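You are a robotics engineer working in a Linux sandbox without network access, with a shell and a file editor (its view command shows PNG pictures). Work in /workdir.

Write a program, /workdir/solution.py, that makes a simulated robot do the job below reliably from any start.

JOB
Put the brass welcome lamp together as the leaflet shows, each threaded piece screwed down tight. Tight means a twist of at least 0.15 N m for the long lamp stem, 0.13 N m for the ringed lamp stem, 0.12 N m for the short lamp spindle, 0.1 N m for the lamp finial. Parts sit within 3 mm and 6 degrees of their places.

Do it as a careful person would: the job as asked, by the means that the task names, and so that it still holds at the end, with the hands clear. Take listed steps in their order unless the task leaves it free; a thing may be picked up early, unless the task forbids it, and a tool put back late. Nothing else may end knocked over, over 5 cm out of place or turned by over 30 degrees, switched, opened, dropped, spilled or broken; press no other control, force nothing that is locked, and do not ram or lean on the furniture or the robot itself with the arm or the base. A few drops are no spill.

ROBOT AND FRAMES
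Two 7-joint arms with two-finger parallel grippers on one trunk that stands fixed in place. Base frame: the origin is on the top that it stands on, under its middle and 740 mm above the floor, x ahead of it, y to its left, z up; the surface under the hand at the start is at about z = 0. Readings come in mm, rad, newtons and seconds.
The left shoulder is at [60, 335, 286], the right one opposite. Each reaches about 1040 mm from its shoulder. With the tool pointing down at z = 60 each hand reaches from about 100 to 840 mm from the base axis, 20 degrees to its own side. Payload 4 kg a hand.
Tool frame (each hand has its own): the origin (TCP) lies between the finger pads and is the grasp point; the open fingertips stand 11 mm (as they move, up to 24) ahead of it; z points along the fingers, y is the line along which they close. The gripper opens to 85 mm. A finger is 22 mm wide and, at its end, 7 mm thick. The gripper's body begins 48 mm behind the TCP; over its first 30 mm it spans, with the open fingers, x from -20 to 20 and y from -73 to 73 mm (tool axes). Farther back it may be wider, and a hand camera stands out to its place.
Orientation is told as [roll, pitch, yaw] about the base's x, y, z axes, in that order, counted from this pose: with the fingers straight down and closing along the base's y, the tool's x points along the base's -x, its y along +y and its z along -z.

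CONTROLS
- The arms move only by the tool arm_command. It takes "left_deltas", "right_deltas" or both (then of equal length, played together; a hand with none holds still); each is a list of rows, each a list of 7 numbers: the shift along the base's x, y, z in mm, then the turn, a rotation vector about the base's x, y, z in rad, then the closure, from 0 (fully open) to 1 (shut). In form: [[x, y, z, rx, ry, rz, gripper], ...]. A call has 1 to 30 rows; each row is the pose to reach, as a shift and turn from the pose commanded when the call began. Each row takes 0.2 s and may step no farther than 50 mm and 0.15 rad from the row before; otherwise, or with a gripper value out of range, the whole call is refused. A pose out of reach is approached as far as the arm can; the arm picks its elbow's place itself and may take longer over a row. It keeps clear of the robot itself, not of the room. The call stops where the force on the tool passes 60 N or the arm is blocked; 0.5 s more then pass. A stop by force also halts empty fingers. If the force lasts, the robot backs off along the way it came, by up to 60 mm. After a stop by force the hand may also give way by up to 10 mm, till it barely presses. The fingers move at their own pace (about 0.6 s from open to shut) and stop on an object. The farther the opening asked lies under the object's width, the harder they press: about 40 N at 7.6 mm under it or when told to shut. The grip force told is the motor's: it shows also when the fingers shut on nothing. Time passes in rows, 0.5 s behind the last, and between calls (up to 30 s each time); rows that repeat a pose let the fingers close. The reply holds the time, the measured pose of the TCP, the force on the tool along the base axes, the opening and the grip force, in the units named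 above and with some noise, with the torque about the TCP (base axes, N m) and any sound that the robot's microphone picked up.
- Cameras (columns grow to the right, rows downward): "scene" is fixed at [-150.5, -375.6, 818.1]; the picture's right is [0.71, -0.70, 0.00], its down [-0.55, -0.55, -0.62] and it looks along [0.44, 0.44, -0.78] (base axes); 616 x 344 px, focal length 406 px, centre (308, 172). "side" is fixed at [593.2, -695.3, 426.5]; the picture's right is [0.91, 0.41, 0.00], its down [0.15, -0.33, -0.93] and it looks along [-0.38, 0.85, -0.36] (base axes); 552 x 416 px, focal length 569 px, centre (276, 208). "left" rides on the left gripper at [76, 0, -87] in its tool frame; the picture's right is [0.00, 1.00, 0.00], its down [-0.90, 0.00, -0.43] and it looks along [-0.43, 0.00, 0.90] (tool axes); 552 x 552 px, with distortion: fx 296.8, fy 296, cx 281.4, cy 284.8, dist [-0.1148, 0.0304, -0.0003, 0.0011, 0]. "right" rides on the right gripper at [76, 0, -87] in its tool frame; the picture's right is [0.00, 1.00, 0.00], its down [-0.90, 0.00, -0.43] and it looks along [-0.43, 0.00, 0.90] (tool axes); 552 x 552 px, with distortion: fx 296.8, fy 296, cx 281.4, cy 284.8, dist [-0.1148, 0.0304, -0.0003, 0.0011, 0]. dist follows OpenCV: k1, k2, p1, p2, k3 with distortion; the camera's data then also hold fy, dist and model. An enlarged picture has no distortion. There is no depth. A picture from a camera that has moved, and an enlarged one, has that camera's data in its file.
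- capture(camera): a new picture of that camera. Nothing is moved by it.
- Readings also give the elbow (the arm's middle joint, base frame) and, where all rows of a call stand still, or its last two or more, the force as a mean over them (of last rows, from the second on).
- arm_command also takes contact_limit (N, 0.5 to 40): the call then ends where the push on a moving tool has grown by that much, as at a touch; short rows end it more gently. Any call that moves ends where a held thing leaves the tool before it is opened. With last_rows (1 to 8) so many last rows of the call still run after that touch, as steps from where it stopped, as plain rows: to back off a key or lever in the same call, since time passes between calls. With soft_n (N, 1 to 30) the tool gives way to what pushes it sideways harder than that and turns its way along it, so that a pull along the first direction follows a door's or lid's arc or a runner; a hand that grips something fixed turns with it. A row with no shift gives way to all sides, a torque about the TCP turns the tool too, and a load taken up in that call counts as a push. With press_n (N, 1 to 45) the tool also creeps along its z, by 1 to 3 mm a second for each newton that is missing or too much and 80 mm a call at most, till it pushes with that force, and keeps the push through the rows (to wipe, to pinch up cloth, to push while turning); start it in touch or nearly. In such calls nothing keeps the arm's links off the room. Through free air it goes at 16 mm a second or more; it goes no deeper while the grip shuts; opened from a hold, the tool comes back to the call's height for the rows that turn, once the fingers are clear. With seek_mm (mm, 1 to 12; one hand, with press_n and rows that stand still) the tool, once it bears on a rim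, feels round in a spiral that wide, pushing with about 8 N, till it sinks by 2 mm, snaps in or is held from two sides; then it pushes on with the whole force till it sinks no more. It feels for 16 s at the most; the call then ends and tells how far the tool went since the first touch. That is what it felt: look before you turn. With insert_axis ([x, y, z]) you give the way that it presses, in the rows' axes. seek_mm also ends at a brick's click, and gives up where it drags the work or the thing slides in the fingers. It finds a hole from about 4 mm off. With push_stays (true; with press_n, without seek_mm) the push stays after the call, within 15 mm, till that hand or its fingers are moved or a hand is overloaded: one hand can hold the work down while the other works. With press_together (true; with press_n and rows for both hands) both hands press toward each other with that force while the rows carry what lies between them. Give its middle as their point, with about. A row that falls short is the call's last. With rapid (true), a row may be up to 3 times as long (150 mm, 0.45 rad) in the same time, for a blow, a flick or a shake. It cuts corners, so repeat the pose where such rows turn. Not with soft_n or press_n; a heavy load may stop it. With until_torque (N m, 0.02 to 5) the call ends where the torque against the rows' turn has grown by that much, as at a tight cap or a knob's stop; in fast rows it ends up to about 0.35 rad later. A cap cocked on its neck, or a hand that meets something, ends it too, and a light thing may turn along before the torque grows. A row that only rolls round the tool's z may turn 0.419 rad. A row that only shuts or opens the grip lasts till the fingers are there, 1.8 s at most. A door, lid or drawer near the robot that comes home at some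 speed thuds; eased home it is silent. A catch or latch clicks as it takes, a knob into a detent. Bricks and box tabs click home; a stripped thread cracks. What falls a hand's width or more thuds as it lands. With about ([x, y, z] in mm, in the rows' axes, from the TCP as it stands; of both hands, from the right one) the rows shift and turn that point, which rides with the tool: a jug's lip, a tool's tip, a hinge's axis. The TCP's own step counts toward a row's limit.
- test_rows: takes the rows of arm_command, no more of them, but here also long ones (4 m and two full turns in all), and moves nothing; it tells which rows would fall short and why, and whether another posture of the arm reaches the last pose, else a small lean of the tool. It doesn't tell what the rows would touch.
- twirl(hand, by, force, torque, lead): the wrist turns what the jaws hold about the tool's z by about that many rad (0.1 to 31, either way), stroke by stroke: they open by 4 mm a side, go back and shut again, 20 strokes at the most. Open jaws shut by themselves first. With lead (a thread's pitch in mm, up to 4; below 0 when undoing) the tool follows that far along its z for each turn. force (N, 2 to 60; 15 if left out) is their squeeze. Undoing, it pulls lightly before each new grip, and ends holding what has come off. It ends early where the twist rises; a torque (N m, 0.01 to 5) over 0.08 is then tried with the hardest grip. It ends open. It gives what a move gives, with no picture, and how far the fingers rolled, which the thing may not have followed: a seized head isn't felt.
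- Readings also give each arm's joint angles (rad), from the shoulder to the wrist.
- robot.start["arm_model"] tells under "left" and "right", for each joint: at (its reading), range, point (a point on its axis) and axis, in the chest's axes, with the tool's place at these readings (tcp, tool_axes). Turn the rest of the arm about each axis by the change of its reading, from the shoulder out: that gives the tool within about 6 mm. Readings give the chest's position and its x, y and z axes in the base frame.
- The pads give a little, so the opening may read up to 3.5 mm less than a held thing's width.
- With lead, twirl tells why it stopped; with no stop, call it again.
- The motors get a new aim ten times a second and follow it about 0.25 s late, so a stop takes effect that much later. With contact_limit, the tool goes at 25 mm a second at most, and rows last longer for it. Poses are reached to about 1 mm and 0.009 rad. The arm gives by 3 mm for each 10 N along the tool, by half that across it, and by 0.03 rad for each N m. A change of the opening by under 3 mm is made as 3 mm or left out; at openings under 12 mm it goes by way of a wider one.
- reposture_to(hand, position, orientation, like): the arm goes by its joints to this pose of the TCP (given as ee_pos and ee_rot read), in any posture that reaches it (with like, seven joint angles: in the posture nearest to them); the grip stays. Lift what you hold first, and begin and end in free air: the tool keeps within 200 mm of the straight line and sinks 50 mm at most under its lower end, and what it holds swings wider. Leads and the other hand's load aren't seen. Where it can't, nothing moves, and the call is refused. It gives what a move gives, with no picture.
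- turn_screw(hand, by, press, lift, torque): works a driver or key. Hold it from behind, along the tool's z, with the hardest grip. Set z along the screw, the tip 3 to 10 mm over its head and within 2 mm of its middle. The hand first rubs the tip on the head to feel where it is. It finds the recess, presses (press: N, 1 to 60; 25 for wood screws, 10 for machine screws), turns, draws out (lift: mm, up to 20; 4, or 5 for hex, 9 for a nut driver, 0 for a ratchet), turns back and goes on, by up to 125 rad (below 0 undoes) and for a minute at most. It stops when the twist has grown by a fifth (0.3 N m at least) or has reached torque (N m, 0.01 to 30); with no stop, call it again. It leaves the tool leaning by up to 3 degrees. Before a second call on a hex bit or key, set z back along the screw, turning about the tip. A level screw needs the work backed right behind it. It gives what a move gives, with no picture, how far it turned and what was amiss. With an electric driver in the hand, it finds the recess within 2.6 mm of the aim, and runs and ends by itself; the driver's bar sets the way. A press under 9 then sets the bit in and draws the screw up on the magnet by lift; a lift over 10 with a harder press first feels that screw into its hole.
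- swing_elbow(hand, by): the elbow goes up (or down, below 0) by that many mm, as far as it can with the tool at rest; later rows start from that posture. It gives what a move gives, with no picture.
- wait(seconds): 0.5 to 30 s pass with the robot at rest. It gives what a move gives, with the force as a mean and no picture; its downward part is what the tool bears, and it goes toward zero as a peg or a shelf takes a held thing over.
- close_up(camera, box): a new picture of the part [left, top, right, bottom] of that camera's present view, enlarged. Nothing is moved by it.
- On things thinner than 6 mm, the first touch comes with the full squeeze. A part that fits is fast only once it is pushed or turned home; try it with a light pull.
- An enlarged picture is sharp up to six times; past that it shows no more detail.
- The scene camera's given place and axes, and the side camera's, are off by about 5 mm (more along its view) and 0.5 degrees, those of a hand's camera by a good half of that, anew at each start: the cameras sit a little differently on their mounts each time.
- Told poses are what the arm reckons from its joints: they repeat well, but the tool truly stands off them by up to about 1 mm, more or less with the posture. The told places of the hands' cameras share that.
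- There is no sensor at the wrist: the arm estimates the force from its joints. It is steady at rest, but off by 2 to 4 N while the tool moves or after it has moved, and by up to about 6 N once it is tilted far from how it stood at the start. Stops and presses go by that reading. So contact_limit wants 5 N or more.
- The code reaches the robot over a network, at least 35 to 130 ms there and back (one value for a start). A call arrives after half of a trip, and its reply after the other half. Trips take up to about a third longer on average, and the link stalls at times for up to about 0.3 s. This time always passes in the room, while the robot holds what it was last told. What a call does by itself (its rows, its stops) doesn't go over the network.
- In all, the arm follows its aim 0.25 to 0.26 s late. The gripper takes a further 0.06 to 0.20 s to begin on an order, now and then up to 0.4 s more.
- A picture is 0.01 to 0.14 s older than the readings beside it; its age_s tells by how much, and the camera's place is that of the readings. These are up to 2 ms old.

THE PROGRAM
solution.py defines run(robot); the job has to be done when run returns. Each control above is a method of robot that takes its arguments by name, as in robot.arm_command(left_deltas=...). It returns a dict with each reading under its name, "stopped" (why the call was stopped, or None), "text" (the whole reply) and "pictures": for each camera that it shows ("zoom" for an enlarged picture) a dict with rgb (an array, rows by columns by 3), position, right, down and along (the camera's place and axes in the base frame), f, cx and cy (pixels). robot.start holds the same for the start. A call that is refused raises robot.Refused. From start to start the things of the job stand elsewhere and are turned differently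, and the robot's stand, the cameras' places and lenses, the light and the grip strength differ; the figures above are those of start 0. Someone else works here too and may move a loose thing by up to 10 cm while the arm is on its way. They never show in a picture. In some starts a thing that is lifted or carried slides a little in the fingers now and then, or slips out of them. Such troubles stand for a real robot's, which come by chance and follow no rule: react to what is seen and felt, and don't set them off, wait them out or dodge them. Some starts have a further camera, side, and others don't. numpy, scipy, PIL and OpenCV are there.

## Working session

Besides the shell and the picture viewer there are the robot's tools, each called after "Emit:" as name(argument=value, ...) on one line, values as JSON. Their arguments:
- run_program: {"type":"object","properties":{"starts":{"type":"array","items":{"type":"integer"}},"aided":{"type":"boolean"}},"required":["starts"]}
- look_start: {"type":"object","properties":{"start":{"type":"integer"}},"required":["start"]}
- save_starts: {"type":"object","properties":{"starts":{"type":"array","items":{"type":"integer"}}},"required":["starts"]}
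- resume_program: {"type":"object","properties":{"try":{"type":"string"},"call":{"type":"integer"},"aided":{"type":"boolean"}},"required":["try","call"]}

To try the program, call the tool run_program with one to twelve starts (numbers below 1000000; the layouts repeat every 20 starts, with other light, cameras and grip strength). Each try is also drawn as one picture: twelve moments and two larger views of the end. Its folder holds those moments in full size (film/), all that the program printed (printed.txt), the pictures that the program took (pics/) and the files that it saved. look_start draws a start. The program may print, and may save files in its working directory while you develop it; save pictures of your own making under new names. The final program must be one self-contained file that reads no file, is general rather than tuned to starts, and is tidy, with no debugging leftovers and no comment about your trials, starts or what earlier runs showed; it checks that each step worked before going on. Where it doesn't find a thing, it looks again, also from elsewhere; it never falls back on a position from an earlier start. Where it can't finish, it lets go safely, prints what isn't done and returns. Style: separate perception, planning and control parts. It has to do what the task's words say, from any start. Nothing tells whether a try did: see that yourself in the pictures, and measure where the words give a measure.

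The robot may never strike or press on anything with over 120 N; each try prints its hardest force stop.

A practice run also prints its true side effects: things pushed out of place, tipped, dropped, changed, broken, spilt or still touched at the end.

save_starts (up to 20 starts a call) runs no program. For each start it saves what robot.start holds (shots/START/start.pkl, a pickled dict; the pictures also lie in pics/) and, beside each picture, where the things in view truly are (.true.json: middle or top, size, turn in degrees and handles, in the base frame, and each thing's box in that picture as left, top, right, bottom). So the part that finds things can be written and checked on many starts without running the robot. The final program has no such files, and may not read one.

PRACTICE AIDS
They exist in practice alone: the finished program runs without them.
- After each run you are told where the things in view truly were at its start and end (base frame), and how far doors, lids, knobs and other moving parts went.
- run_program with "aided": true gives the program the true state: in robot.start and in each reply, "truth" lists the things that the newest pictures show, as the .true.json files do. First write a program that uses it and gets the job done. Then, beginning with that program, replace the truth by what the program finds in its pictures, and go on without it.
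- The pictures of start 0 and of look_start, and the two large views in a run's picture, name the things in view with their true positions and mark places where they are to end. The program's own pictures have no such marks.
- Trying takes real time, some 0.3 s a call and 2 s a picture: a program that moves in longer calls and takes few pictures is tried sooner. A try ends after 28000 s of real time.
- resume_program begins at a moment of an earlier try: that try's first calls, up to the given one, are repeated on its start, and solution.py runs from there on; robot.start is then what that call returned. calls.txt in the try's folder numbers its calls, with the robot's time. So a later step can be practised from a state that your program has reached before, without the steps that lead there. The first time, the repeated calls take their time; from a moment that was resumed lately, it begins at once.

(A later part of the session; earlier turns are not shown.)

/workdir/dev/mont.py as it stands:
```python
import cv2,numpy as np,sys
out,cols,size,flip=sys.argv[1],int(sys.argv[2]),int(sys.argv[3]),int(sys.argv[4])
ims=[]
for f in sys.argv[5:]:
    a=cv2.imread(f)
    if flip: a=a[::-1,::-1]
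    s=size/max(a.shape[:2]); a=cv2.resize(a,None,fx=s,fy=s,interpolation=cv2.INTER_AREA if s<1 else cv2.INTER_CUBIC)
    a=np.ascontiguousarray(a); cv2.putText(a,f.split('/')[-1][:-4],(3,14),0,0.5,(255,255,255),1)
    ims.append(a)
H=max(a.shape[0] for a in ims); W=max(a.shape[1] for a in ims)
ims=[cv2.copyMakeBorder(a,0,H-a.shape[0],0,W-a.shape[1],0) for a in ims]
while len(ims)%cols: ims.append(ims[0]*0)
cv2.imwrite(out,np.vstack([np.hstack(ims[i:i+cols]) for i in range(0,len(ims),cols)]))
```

View /workdir/tmp/m1.png

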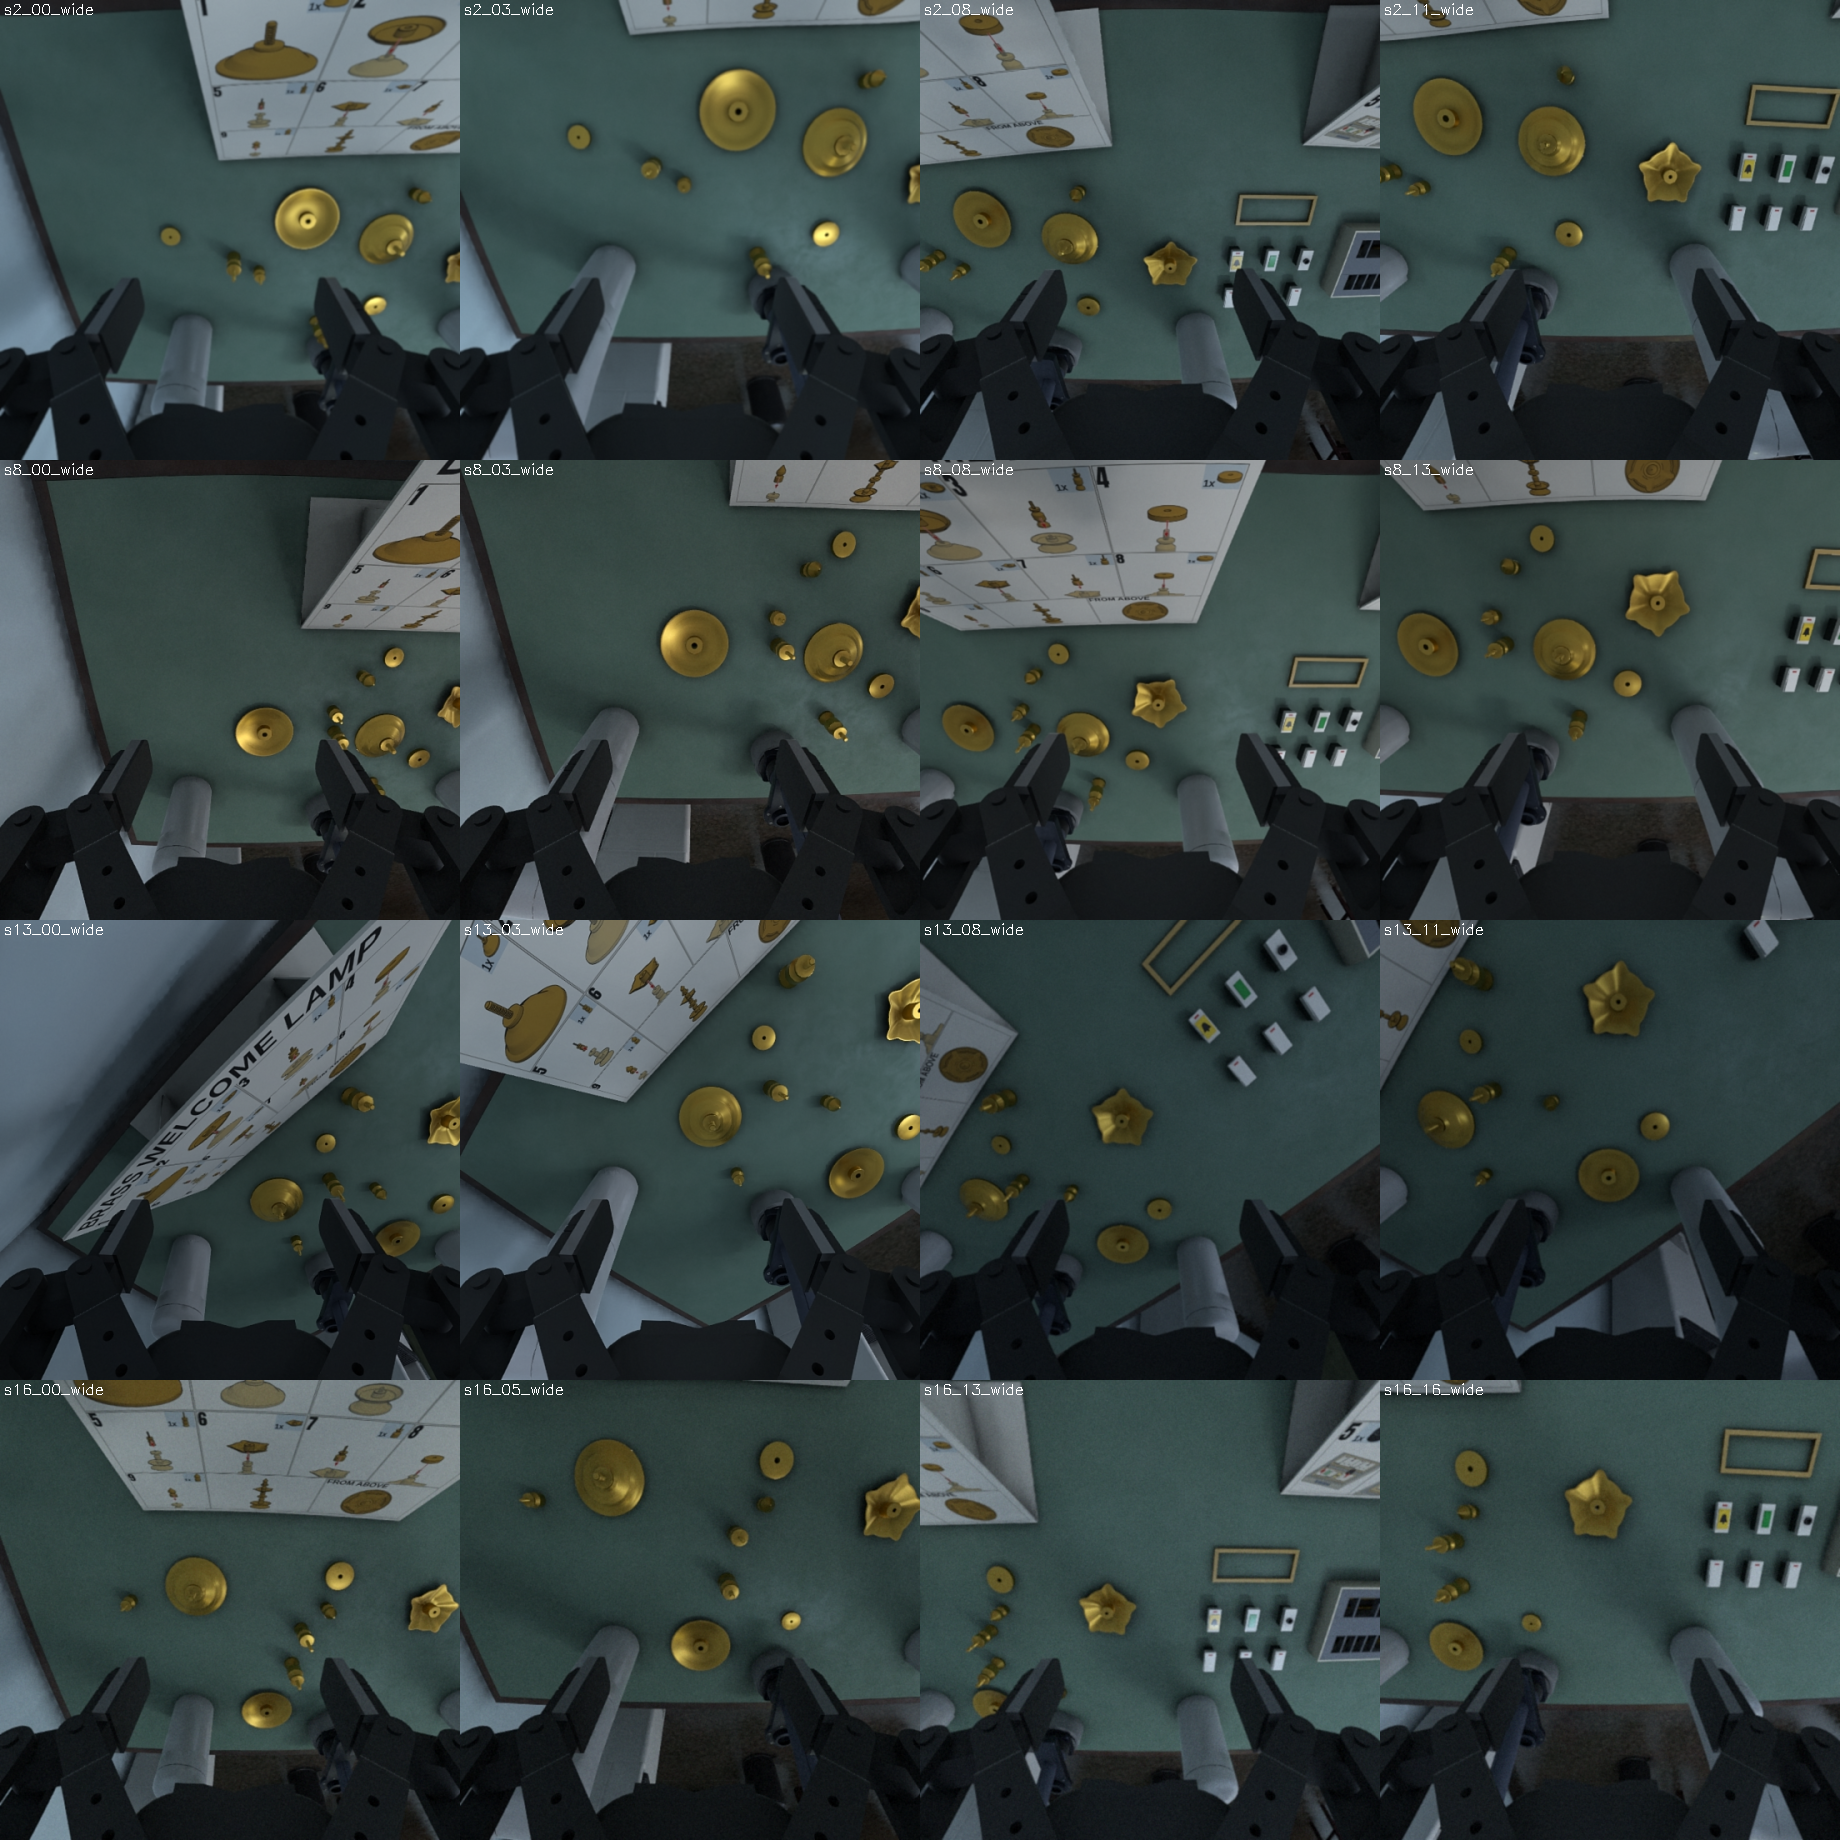

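View /workdir/tmp/m2.png

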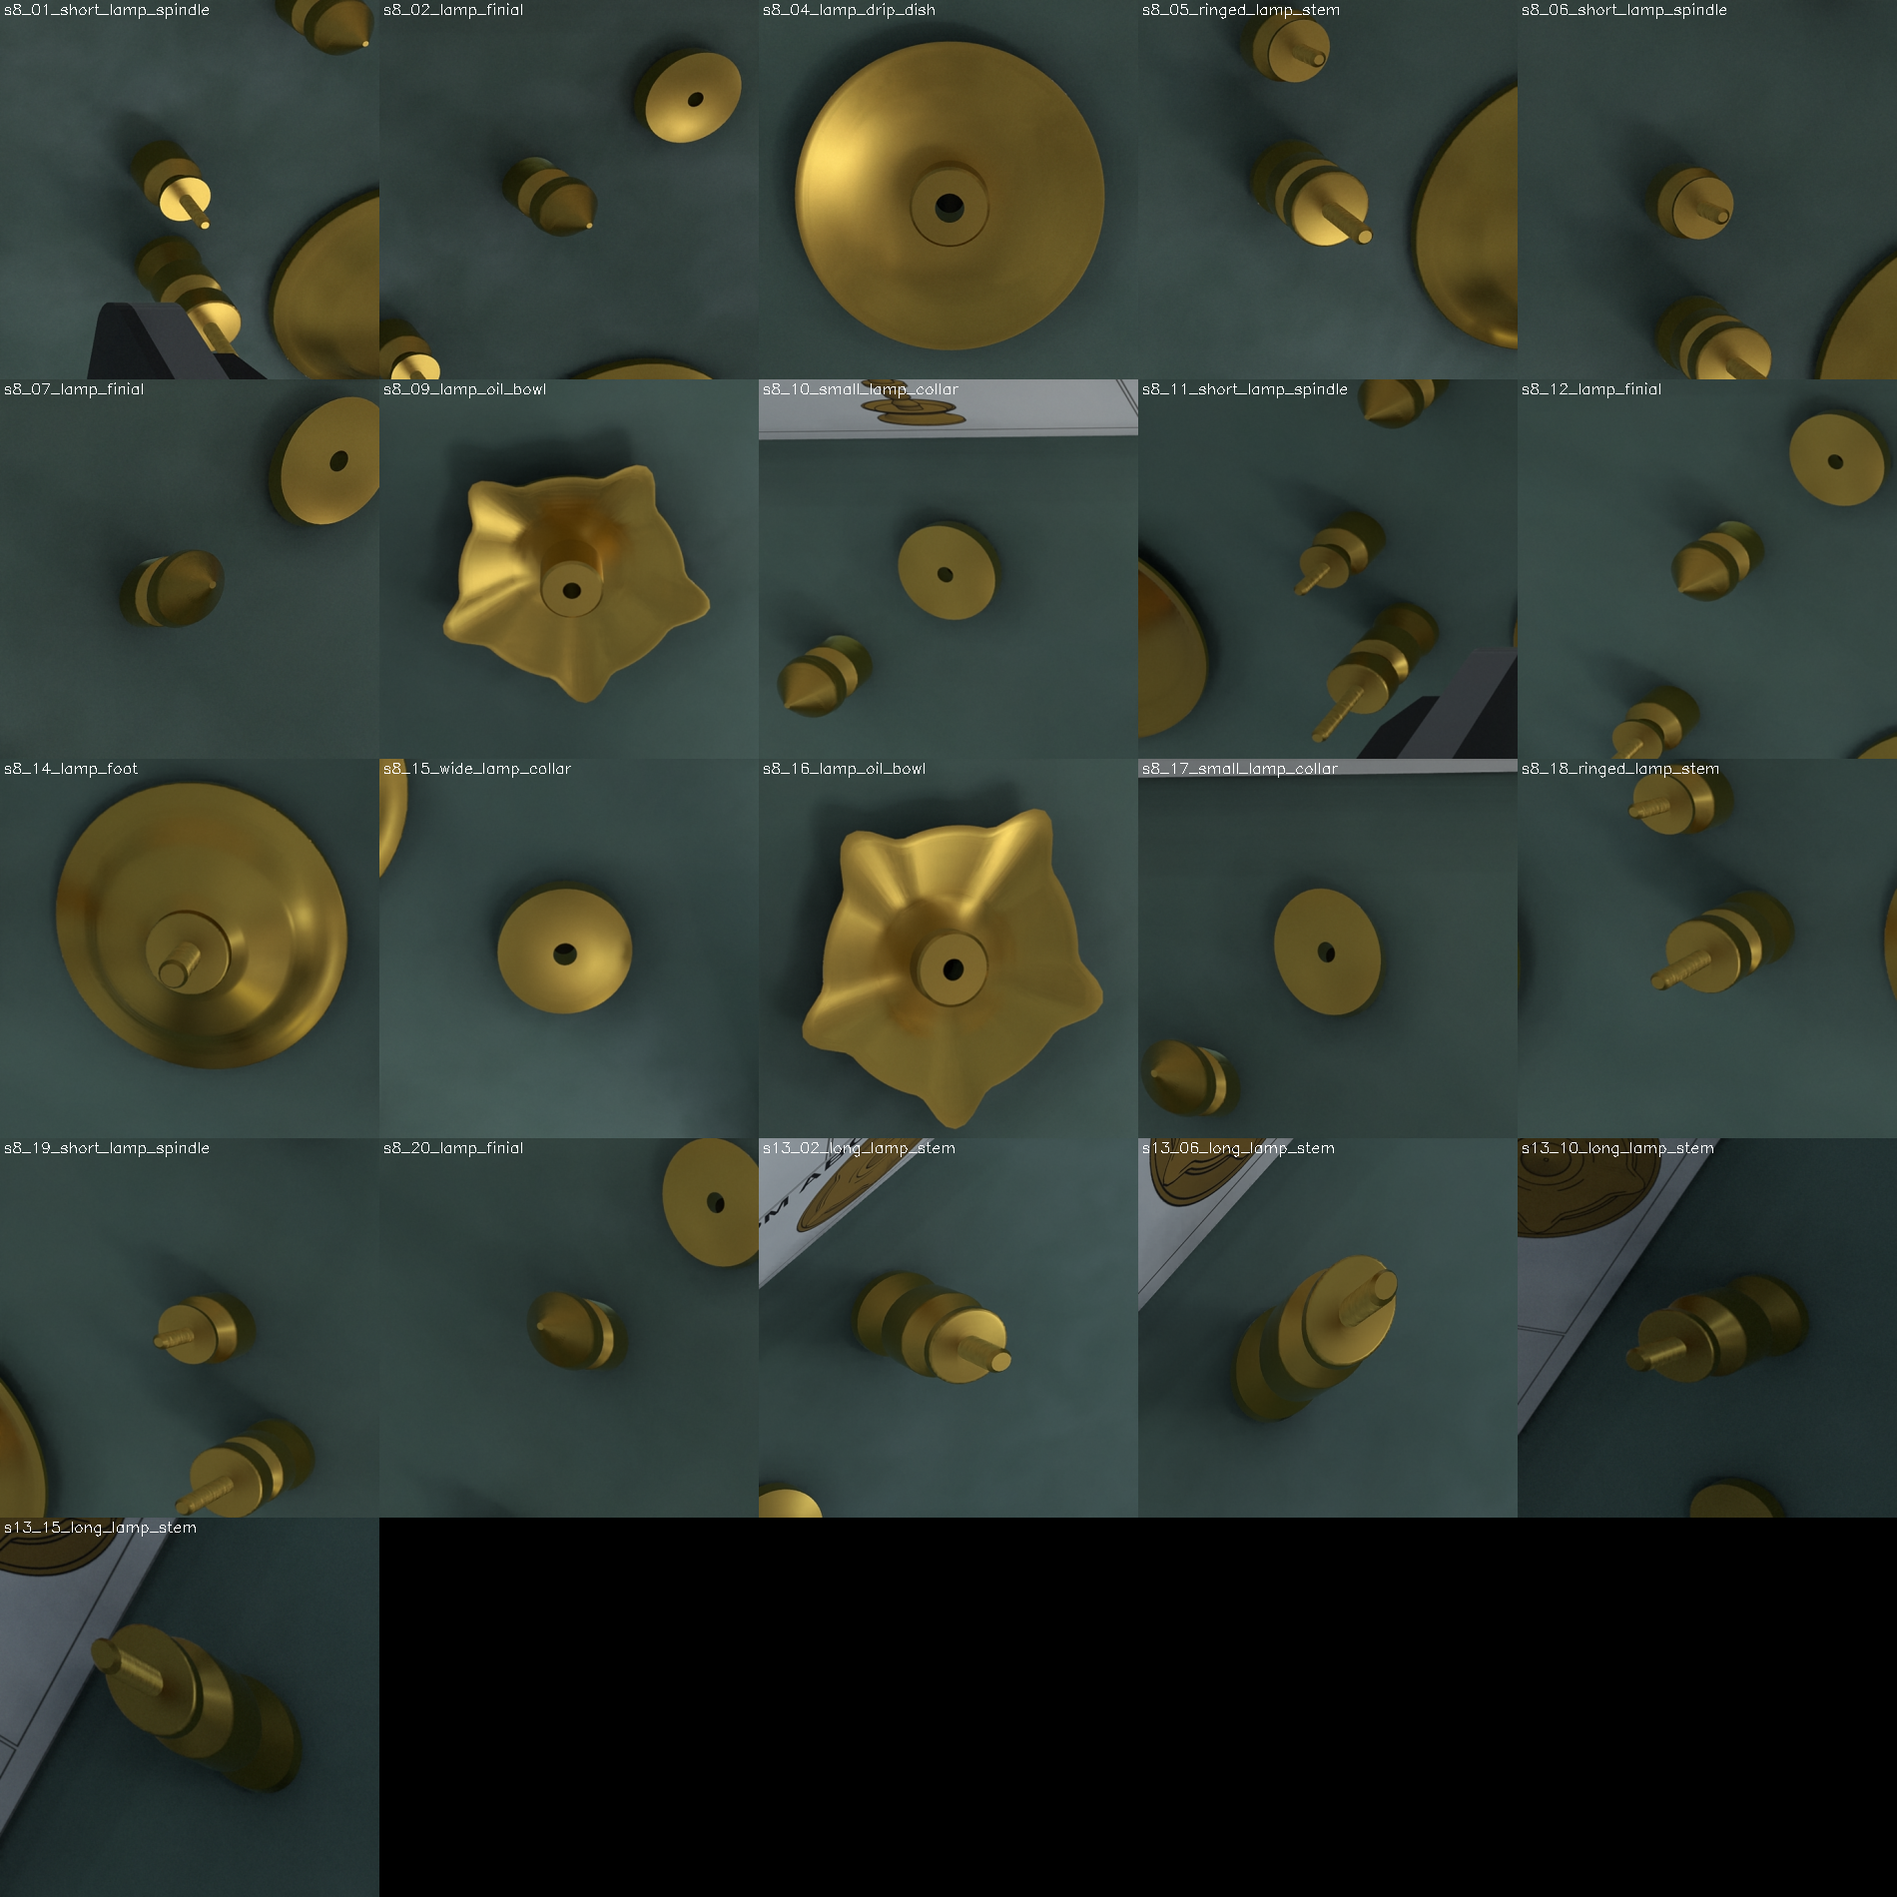

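```bash
cd /workdir && python3 -c "
import cv2,numpy as np,glob
fs=['s8_05_ringed_lamp_st','s8_07_lamp_finial','s8_09','s8_14','s13_10','s13_15','s8_11','s13_02','s13_08','s16_00','s2_03','s8_13']
out=[]
for f in fs:
    a=cv2.imread(glob.glob('tmp/'+f+'*')[0]).astype(np.float32)
    a=cv2.GaussianBlur(a,(0,0),0.8)
    B,G,R=a[...,0],a[...,1],a[...,2]
    k=(R-B)/(R+G+B+6)
    out.append(np.clip((k+0.2)/0.7*255,0,255).astype(np.uint8))
cv2.imwrite('tmp/m1.png',np.vstack([np.hstack(out[i:i+4]) for i in (0,4,8)])[::1,::1])
"; python3 dev/mont.py tmp/m2.png 1 1700 0 tmp/m1.png
```

```text
(no output)
```

View /workdir/tmp/m2.png

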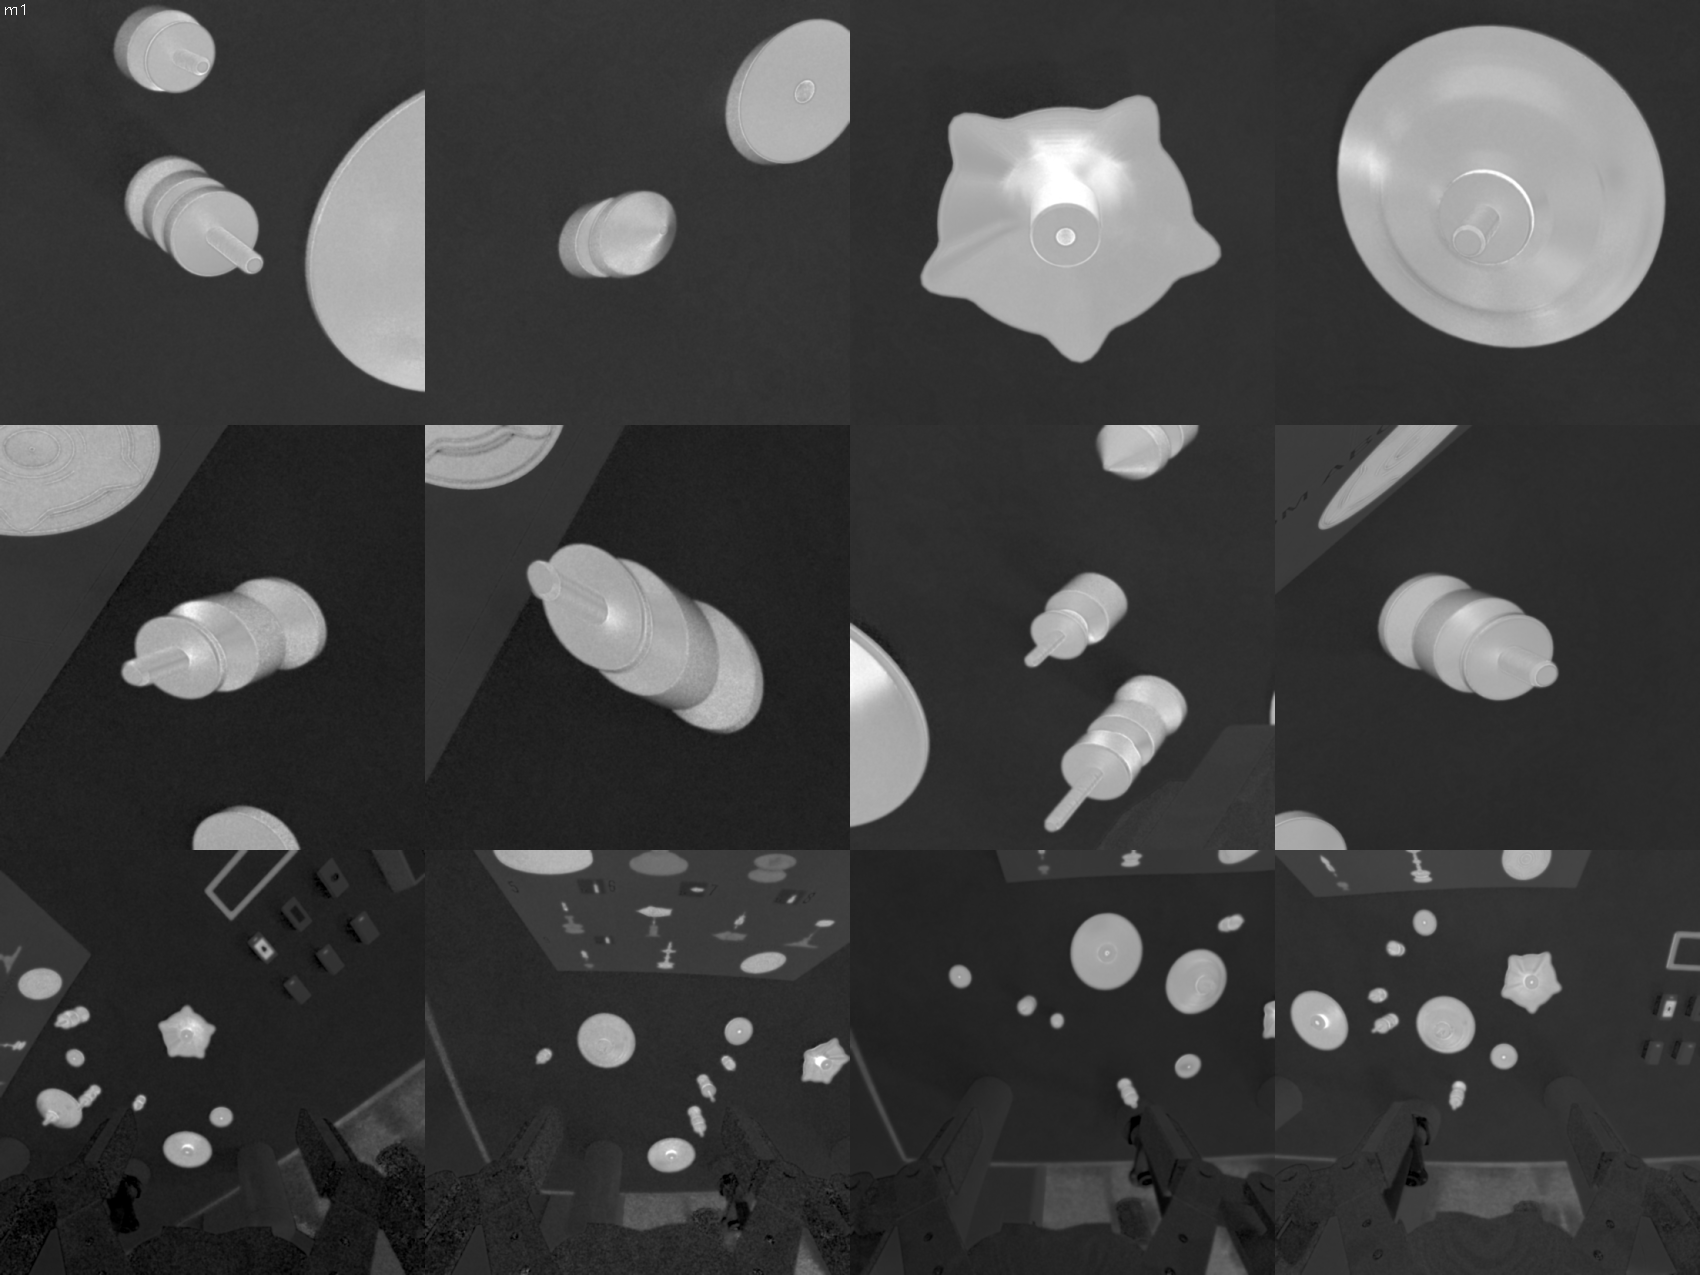

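```bash
cd /workdir && python3 -c "
import pickle,numpy as np,glob,json
pics,tr=pickle.load(open('runs/011_start8/data.pkl','rb'))
for p in pics[:3]: print({k:(np.round(v,4).tolist() if k not in('hand','tag','model') else v) for k,v in p.items() if k not in('rgb','truth')})
sizes={}
short={'lamp foot':'foot','lamp drip dish':'dish','long lamp stem':'long','wide lamp collar':'wide','ringed lamp stem':'ring','lamp oil bowl':'bowl','short lamp spindle':'spin','small lamp collar':'small','lamp finial':'fin','lamp leaflet':'leaf'}
L={}
for s in range(20):
    T={}
    for f in glob.glob(f'shots/{s}/pics/*.true.json'):
        j=json.load(open(f)); j=j if isinstance(j,list) else j.get('things',j)
        for t in j: T[t['name']]=t
    for n,t in T.items(): sizes.setdefault(n,set()).add(tuple(t['size']))
    st=pickle.load(open(f'shots/{s}/start.pkl','rb'))
    print(s,' '.join(f'{v}({T[k][\"centre\"][0]:.0f},{T[k][\"centre\"][1]:.0f})' for k,v in short.items() if k in T), T.get('lamp leaflet',{}).get('yaw'))
    L[s]=T
pickle.dump(L,open('dev/layouts.pkl','wb'))
for n,v in sizes.items(): print(n,v)
print({k:v for k,v in st.items() if k not in('pictures','text','arm_model')})
"
```

```text
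{'position': [506.6, 231.8, 426.7], 'right': [-0.0003, -1.0, 0.0028], 'down': [-0.9025, 0.0014, 0.4307], 'along': [-0.4307, -0.0023, -0.9025], 'f': 296.8, 'cx': 281.4, 'cy': 284.8, 'fy': 296.0, 'dist': [-0.1148, 0.0304, -0.0003, 0.0011, 0.0], 'model': 'radial', 'age_s': 0.107, 'tcp': [429.2, 231.4, 339.8], 'rot': [0.002, 0.0, -3.14], 'hand': 'left', 'tag': 'wide'}
{'position': [506.6, 231.8, 426.7], 'right': [-0.0005, -1.0, 0.0027], 'down': [-0.9025, 0.0015, 0.4306], 'along': [-0.4306, -0.0022, -0.9025], 'f': 1663.1, 'cx': -438.2, 'cy': 151.2, 'age_s': 0.09, 'tcp': [429.2, 231.4, 339.8], 'rot': [0.002, 0.0, -3.14], 'hand': 'left', 'tag': 'short lamp spindle'}
{'position': [506.6, 231.7, 426.8], 'right': [-0.0006, -1.0, 0.0027], 'down': [-0.9026, 0.0016, 0.4305], 'along': [-0.4305, -0.0021, -0.9026], 'f': 1602.3, 'cx': -629.1, 'cy': 412.6, 'age_s': 0.087, 'tcp': [429.2, 231.4, 339.8], 'rot': [0.002, 0.0, -3.14], 'hand': 'left', 'tag': 'lamp finial'}
0 foot(289,28) dish(445,75) long(484,-119) wide(332,-117) ring(406,307) bowl(170,-216) spin(236,265) small(160,-34) fin(181,132) leaf(647,52) -92.0
1 foot(259,183) dish(226,362) long(430,-156) wide(336,-13) ring(377,256) bowl(282,-186) spin(417,13) small(393,185) fin(471,281) leaf(647,47) -86.0
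2 foot(295,-69) dish(340,97) long(85,41) wide(131,-87) ring(257,231) bowl(237,-261) spin(226,181) small(307,350) fin(391,-102) leaf(552,50) -87.0
3 foot(269,-48) dish(159,153) long(438,-209) wide(400,-85) ring(410,25) bowl(399,-361) spin(496,-1) small(457,107) fin(472,-70) leaf(654,-92) -91.0
4 foot(219,105) dish(262,372) long(419,-163) wide(286,-176) ring(492,284) bowl(451,-15) spin(208,250) small(407,358) fin(371,92) leaf(665,110) -90.0
5 foot(331,178) dish(145,78) long(401,55) wide(148,-114) ring(472,85) bowl(433,-127) spin(354,351) small(460,172) fin(281,39) leaf(657,177) -87.0
6 foot(250,-18) dish(262,159) long(102,-3) wide(474,-9) ring(467,-123) bowl(259,-197) spin(420,286) small(366,42) fin(360,-73) leaf(650,-1) -91.0
7 foot(335,-144) dish(185,93) long(223,-50) wide(237,-273) ring(318,100) bowl(360,-325) spin(329,-26) small(389,9) fin(413,181) leaf(597,-78) -94.0
8 foot(215,-82) dish(231,170) long(80,-99) wide(154,-193) ring(228,23) bowl(300,-234) spin(277,34) small(391,-61) fin(352,-10) leaf(536,-91) -89.0
9 foot(322,63) dish(260,358) long(511,20) wide(255,-111) ring(378,244) bowl(422,-104) spin(457,368) small(469,225) fin(454,23) leaf(657,-14) -88.0
10 foot(355,-147) dish(294,110) long(406,32) wide(302,-304) ring(136,218) bowl(428,-314) spin(522,129) small(216,-133) fin(267,-26) leaf(660,-104) -91.0
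11 foot(348,44) dish(174,-9) long(383,179) wide(265,-205) ring(93,118) bowl(434,-201) spin(361,333) small(244,189) fin(455,-94) leaf(655,20) -89.0
12 foot(311,-159) dish(217,214) long(295,11) wide(186,-19) ring(356,430) bowl(474,261) spin(369,301) small(349,127) fin(464,74) leaf(669,75) -90.0
13 foot(204,141) dish(89,-159) long(423,27) wide(190,-242) ring(256,38) bowl(389,-176) spin(91,86) small(336,60) fin(235,-65) leaf(449,204) -46.0
14 foot(361,109) dish(128,172) long(351,-98) wide(237,5) ring(233,-243) bowl(415,-422) spin(248,-164) small(317,-26) fin(415,-259) leaf(594,-60) -90.0
15 foot(184,-152) dish(249,159) long(233,4) wide(187,-304) ring(361,166) bowl(362,-334) spin(388,253) small(403,-62) fin(374,-182) leaf(588,-120) -91.0
16 foot(362,303) dish(63,159) long(195,114) wide(386,49) ring(277,104) bowl(319,-149) spin(338,427) small(119,-12) fin(323,62) leaf(585,167) -92.0
17 foot(116,106) dish(393,448) long(370,233) wide(238,-148) ring(413,49) bowl(422,-163) spin(251,171) small(338,105) fin(259,113) leaf(645,124) -94.0
18 foot(158,-16) dish(343,182) long(436,14) wide(362,-141) ring(494,-119) bowl(311,25) spin(466,159) small(146,113) fin(466,111) leaf(642,127) -94.0
19 foot(436,299) dish(204,-58) long(345,63) wide(203,-219) ring(305,337) bowl(385,-150) spin(461,13) small(322,151) fin(199,133) leaf(659,65) -90.0
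lamp foot {(110.0, 110.0, 60.0)}
lamp drip dish {(116.0, 116.0, 16.0)}
wide lamp collar {(50.0, 50.0, 12.0)}
lamp oil bowl {(103.0, 98.0, 23.0)}
small lamp collar {(36.0, 36.0, 11.0)}
long lamp stem {(32.0, 32.0, 80.0)}
ringed lamp stem {(28.0, 28.0, 80.0)}
short lamp spindle {(24.0, 24.0, 49.0)}
lamp finial {(24.0, 24.0, 47.0)}
lamp leaflet {(420.0, 193.0, 265.0)}
bell push module {(22.0, 45.0, 33.0)}
switch module {(22.0, 45.0, 35.0)}
cover frame {(148.0, 59.0, 8.0)}
pilot light module {(22.0, 45.0, 32.0)}
fuse holder module {(22.0, 45.0, 35.0)}
{'stopped': None, 'clock': 0.0, 'left_ee_pos': [354.1, 463.3, 348.1], 'left_ee_rot': [0.0, 0.0, 0.001], 'left_contact_force': [0.0, 0.0, 0.0], 'left_ft_torque': [0.0, 0.0, 0.0], 'left_grip_width': 85.2, 'left_grasp_force': 0.0, 'left_joint angles': [-0.211, 0.024, 0.227, 1.703, -0.005, 1.415, -2.705], 'left_elbow': [70.1, 337.9, 706.0], 'right_ee_pos': [453.0, 83.0, 261.6], 'right_ee_rot': [-0.002, -0.001, 0.002], 'right_contact_force': [0.0, 0.0, 0.0], 'right_ft_torque': [0.0, 0.0, 0.0], 'right_grip_width': 85.2, 'right_grasp_force': 0.0, 'right_joint angles': [0.84, 0.661, 0.061, 1.058, -0.035, 1.424, 2.358], 'right_elbow': [237.1, -141.0, 618.0], 'chest position': [-0.0, 0.0, 285.8], 'chest axes': [[1.0, 0.0004, 0.0], [-0.0004, 1.0, 0.0], [0.0, 0.0, 1.0]]}
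```

```bash
cd /workdir
mkdir -p src && cat > dev/bowlshape.py <<'EOF'
import pickle,cv2,numpy as np
from scipy.ndimage import map_coordinates
pics,tr=pickle.load(open('runs/011_start8/data.pkl','rb'))
for run,idx in((8,16),(16,18),(2,14),(13,14)):
    pics,tr=pickle.load(open(f'runs/011_start{run}/data.pkl','rb'))
    p=pics[idx]; a=cv2.GaussianBlur(p['rgb'].astype(np.float32),(0,0),0.8); k=(a[...,0]-a[...,2])/(a.sum(2)+6)
    m=(k>0.1).astype(np.uint8); c=max(cv2.findContours(cv2.resize(k,None,fx=4,fy=4,interpolation=cv2.INTER_CUBIC).__gt__(0.1).astype(np.uint8),0,1)[0],key=len)[:,0]
    c=(c+0.5)/4-0.5
    d=np.outer((c[:,0]-p['cx'])/p['f'],p['right'])+np.outer((c[:,1]-p['cy'])/p['f'],p['down'])+p['along']
    P=p['position']+d*((17-p['position'][2])/d[:,2])[:,None]
    ctr=P[:,:2].mean(0)
    for it in range(20):
        q=P[:,:2]-ctr; r=np.hypot(*q.T); ph=np.arctan2(q[:,1],q[:,0])
        A=np.stack([np.ones_like(ph),np.cos(ph),np.sin(ph)]+[f(5*n*ph) for n in range(1,7) for f in(np.cos,np.sin)],1)
        w=np.linalg.lstsq(A,r,rcond=None)[0]; ctr+=w[1:3]
    ph0=np.arctan2(w[4],w[3])/5
    t=np.degrees((ph-ph0+np.pi/5)%(2*np.pi/5)-np.pi/5)
    print(p['tag'],np.round(ctr-p['position'][:2]),np.round([r[(abs(abs(t)-x)<0.5)].mean() for x in range(0,37,2)],1),np.std(r-A@w))
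EOF
python3 dev/bowlshape.py; ls runs/005_start4 runs/006_start19 runs/004_start4; python3 dev/mont.py tmp/m1.png 5 380 1 runs/005_start4/*_own.png runs/006_start19/*_own.png runs/005_start4/*_[01].png
```

```text
lamp oil bowl [-29. -66.] [54.  53.5 52.7 51.2 49.5 47.6 45.9 44.4 43.6 43.1 43.  43.  43.  43.
 43.  43.  43.  43.  43. ] 0.06362282429706906
lamp oil bowl [-6. 25.] [53.7 53.4 52.7 51.1 49.5 47.6 45.9 44.4 43.6 43.1 43.  43.  43.  43.
 43.  42.9 43.  42.9 43. ] 0.10835935636346347
lamp oil bowl [-82. -91.] [53.8 53.3 52.5 51.  49.3 47.5 45.8 44.3 43.4 42.9 42.8 42.8 42.8 42.8
 42.8 42.8 42.8 42.8 42.8] 0.06688785438726699
lamp oil bowl [57. -5.] [54.4 53.8 53.  51.5 49.8 47.9 46.2 44.7 43.9 43.4 43.3 43.3 43.3 43.3
 43.3 43.3 43.3 43.2 43.2] 0.06500000053624344
runs/004_start4:
calls.txt
film
film.png
lamp_drip_dish_0.pkl
lamp_drip_dish_0.png
lamp_drip_dish_1.pkl
lamp_drip_dish_1.png
lamp_foot_0.pkl
lamp_foot_0.png
lamp_foot_1.pkl
lamp_foot_1.png
lamp_oil_bowl_0.pkl
lamp_oil_bowl_0.png
lamp_oil_bowl_1.pkl
lamp_oil_bowl_1.png
long_lamp_stem_0.pkl
long_lamp_stem_0.png
long_lamp_stem_1.pkl
long_lamp_stem_1.png
pics
printed.txt
ringed_lamp_stem_0.pkl
ringed_lamp_stem_0.png
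ringed_lamp_stem_1.pkl
ringed_lamp_stem_1.png
small_lamp_collar_0.pkl
small_lamp_collar_0.png
small_lamp_collar_1.pkl
small_lamp_collar_1.png
solution.py
wide_lamp_collar_0.pkl
wide_lamp_collar_0.png
wide_lamp_collar_1.pkl
wide_lamp_collar_1.png

runs/005_start4:
calls.txt
film
film.png
lamp_drip_dish_0.pkl
lamp_drip_dish_0.png
lamp_drip_dish_1.pkl
lamp_drip_dish_1.png
lamp_drip_dish_own.pkl
lamp_drip_dish_own.png
lamp_finial_0.pkl
lamp_finial_0.png
lamp_finial_1.pkl
lamp_finial_1.png
lamp_finial_own.pkl
lamp_finial_own.png
lamp_foot_0.pkl
lamp_foot_0.png
lamp_foot_1.pkl
lamp_foot_1.png
lamp_foot_own.pkl
lamp_foot_own.png
lamp_oil_bowl_0.pkl
lamp_oil_bowl_0.png
lamp_oil_bowl_1.pkl
lamp_oil_bowl_1.png
lamp_oil_bowl_own.pkl
lamp_oil_bowl_own.png
long_lamp_stem_0.pkl
long_lamp_stem_0.png
long_lamp_stem_1.pkl
long_lamp_stem_1.png
long_lamp_stem_own.pkl
long_lamp_stem_own.png
pics
printed.txt
ringed_lamp_stem_0.pkl
ringed_lamp_stem_0.png
ringed_lamp_stem_1.pkl
ringed_lamp_stem_1.png
ringed_lamp_stem_own.pkl
ringed_lamp_stem_own.png
short_lamp_spindle_0.pkl
short_lamp_spindle_0.png
short_lamp_spindle_1.pkl
short_lamp_spindle_1.png
short_lamp_spindle_own.pkl
short_lamp_spindle_own.png
small_lamp_collar_0.pkl
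small_lamp_collar_0.png
small_lamp_collar_1.pkl
small_lamp_collar_1.png
small_lamp_collar_own.pkl
small_lamp_collar_own.png
solution.py
wide_lamp_collar_0.pkl
wide_lamp_collar_0.png
wide_lamp_collar_1.pkl
wide_lamp_collar_1.png
wide_lamp_collar_own.pkl
wide_lamp_collar_own.png

runs/006_start19:
calls.txt
film
film.png
lamp_drip_dish_0.pkl
lamp_drip_dish_0.png
lamp_drip_dish_1.pkl
lamp_drip_dish_1.png
lamp_drip_dish_own.pkl
lamp_drip_dish_own.png
lamp_finial_0.pkl
lamp_finial_0.png
lamp_finial_1.pkl
lamp_finial_1.png
lamp_finial_own.pkl
lamp_finial_own.png
lamp_foot_0.pkl
lamp_foot_0.png
lamp_foot_1.pkl
lamp_foot_1.png
lamp_foot_own.pkl
lamp_foot_own.png
lamp_oil_bowl_0.pkl
lamp_oil_bowl_0.png
lamp_oil_bowl_1.pkl
lamp_oil_bowl_1.png
lamp_oil_bowl_own.pkl
lamp_oil_bowl_own.png
long_lamp_stem_0.pkl
long_lamp_stem_0.png
long_lamp_stem_1.pkl
long_lamp_stem_1.png
long_lamp_stem_own.pkl
long_lamp_stem_own.png
pics
printed.txt
ringed_lamp_stem_0.pkl
ringed_lamp_stem_0.png
ringed_lamp_stem_1.pkl
ringed_lamp_stem_1.png
ringed_lamp_stem_own.pkl
ringed_lamp_stem_own.png
short_lamp_spindle_0.pkl
short_lamp_spindle_0.png
short_lamp_spindle_1.pkl
short_lamp_spindle_1.png
short_lamp_spindle_own.pkl
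short_lamp_spindle_own.png
small_lamp_collar_0.pkl
small_lamp_collar_0.png
small_lamp_collar_1.pkl
small_lamp_collar_1.png
small_lamp_collar_own.pkl
small_lamp_collar_own.png
solution.py
wide_lamp_collar_0.pkl
wide_lamp_collar_0.png
wide_lamp_collar_1.pkl
wide_lamp_collar_1.png
wide_lamp_collar_own.pkl
wide_lamp_collar_own.png
```

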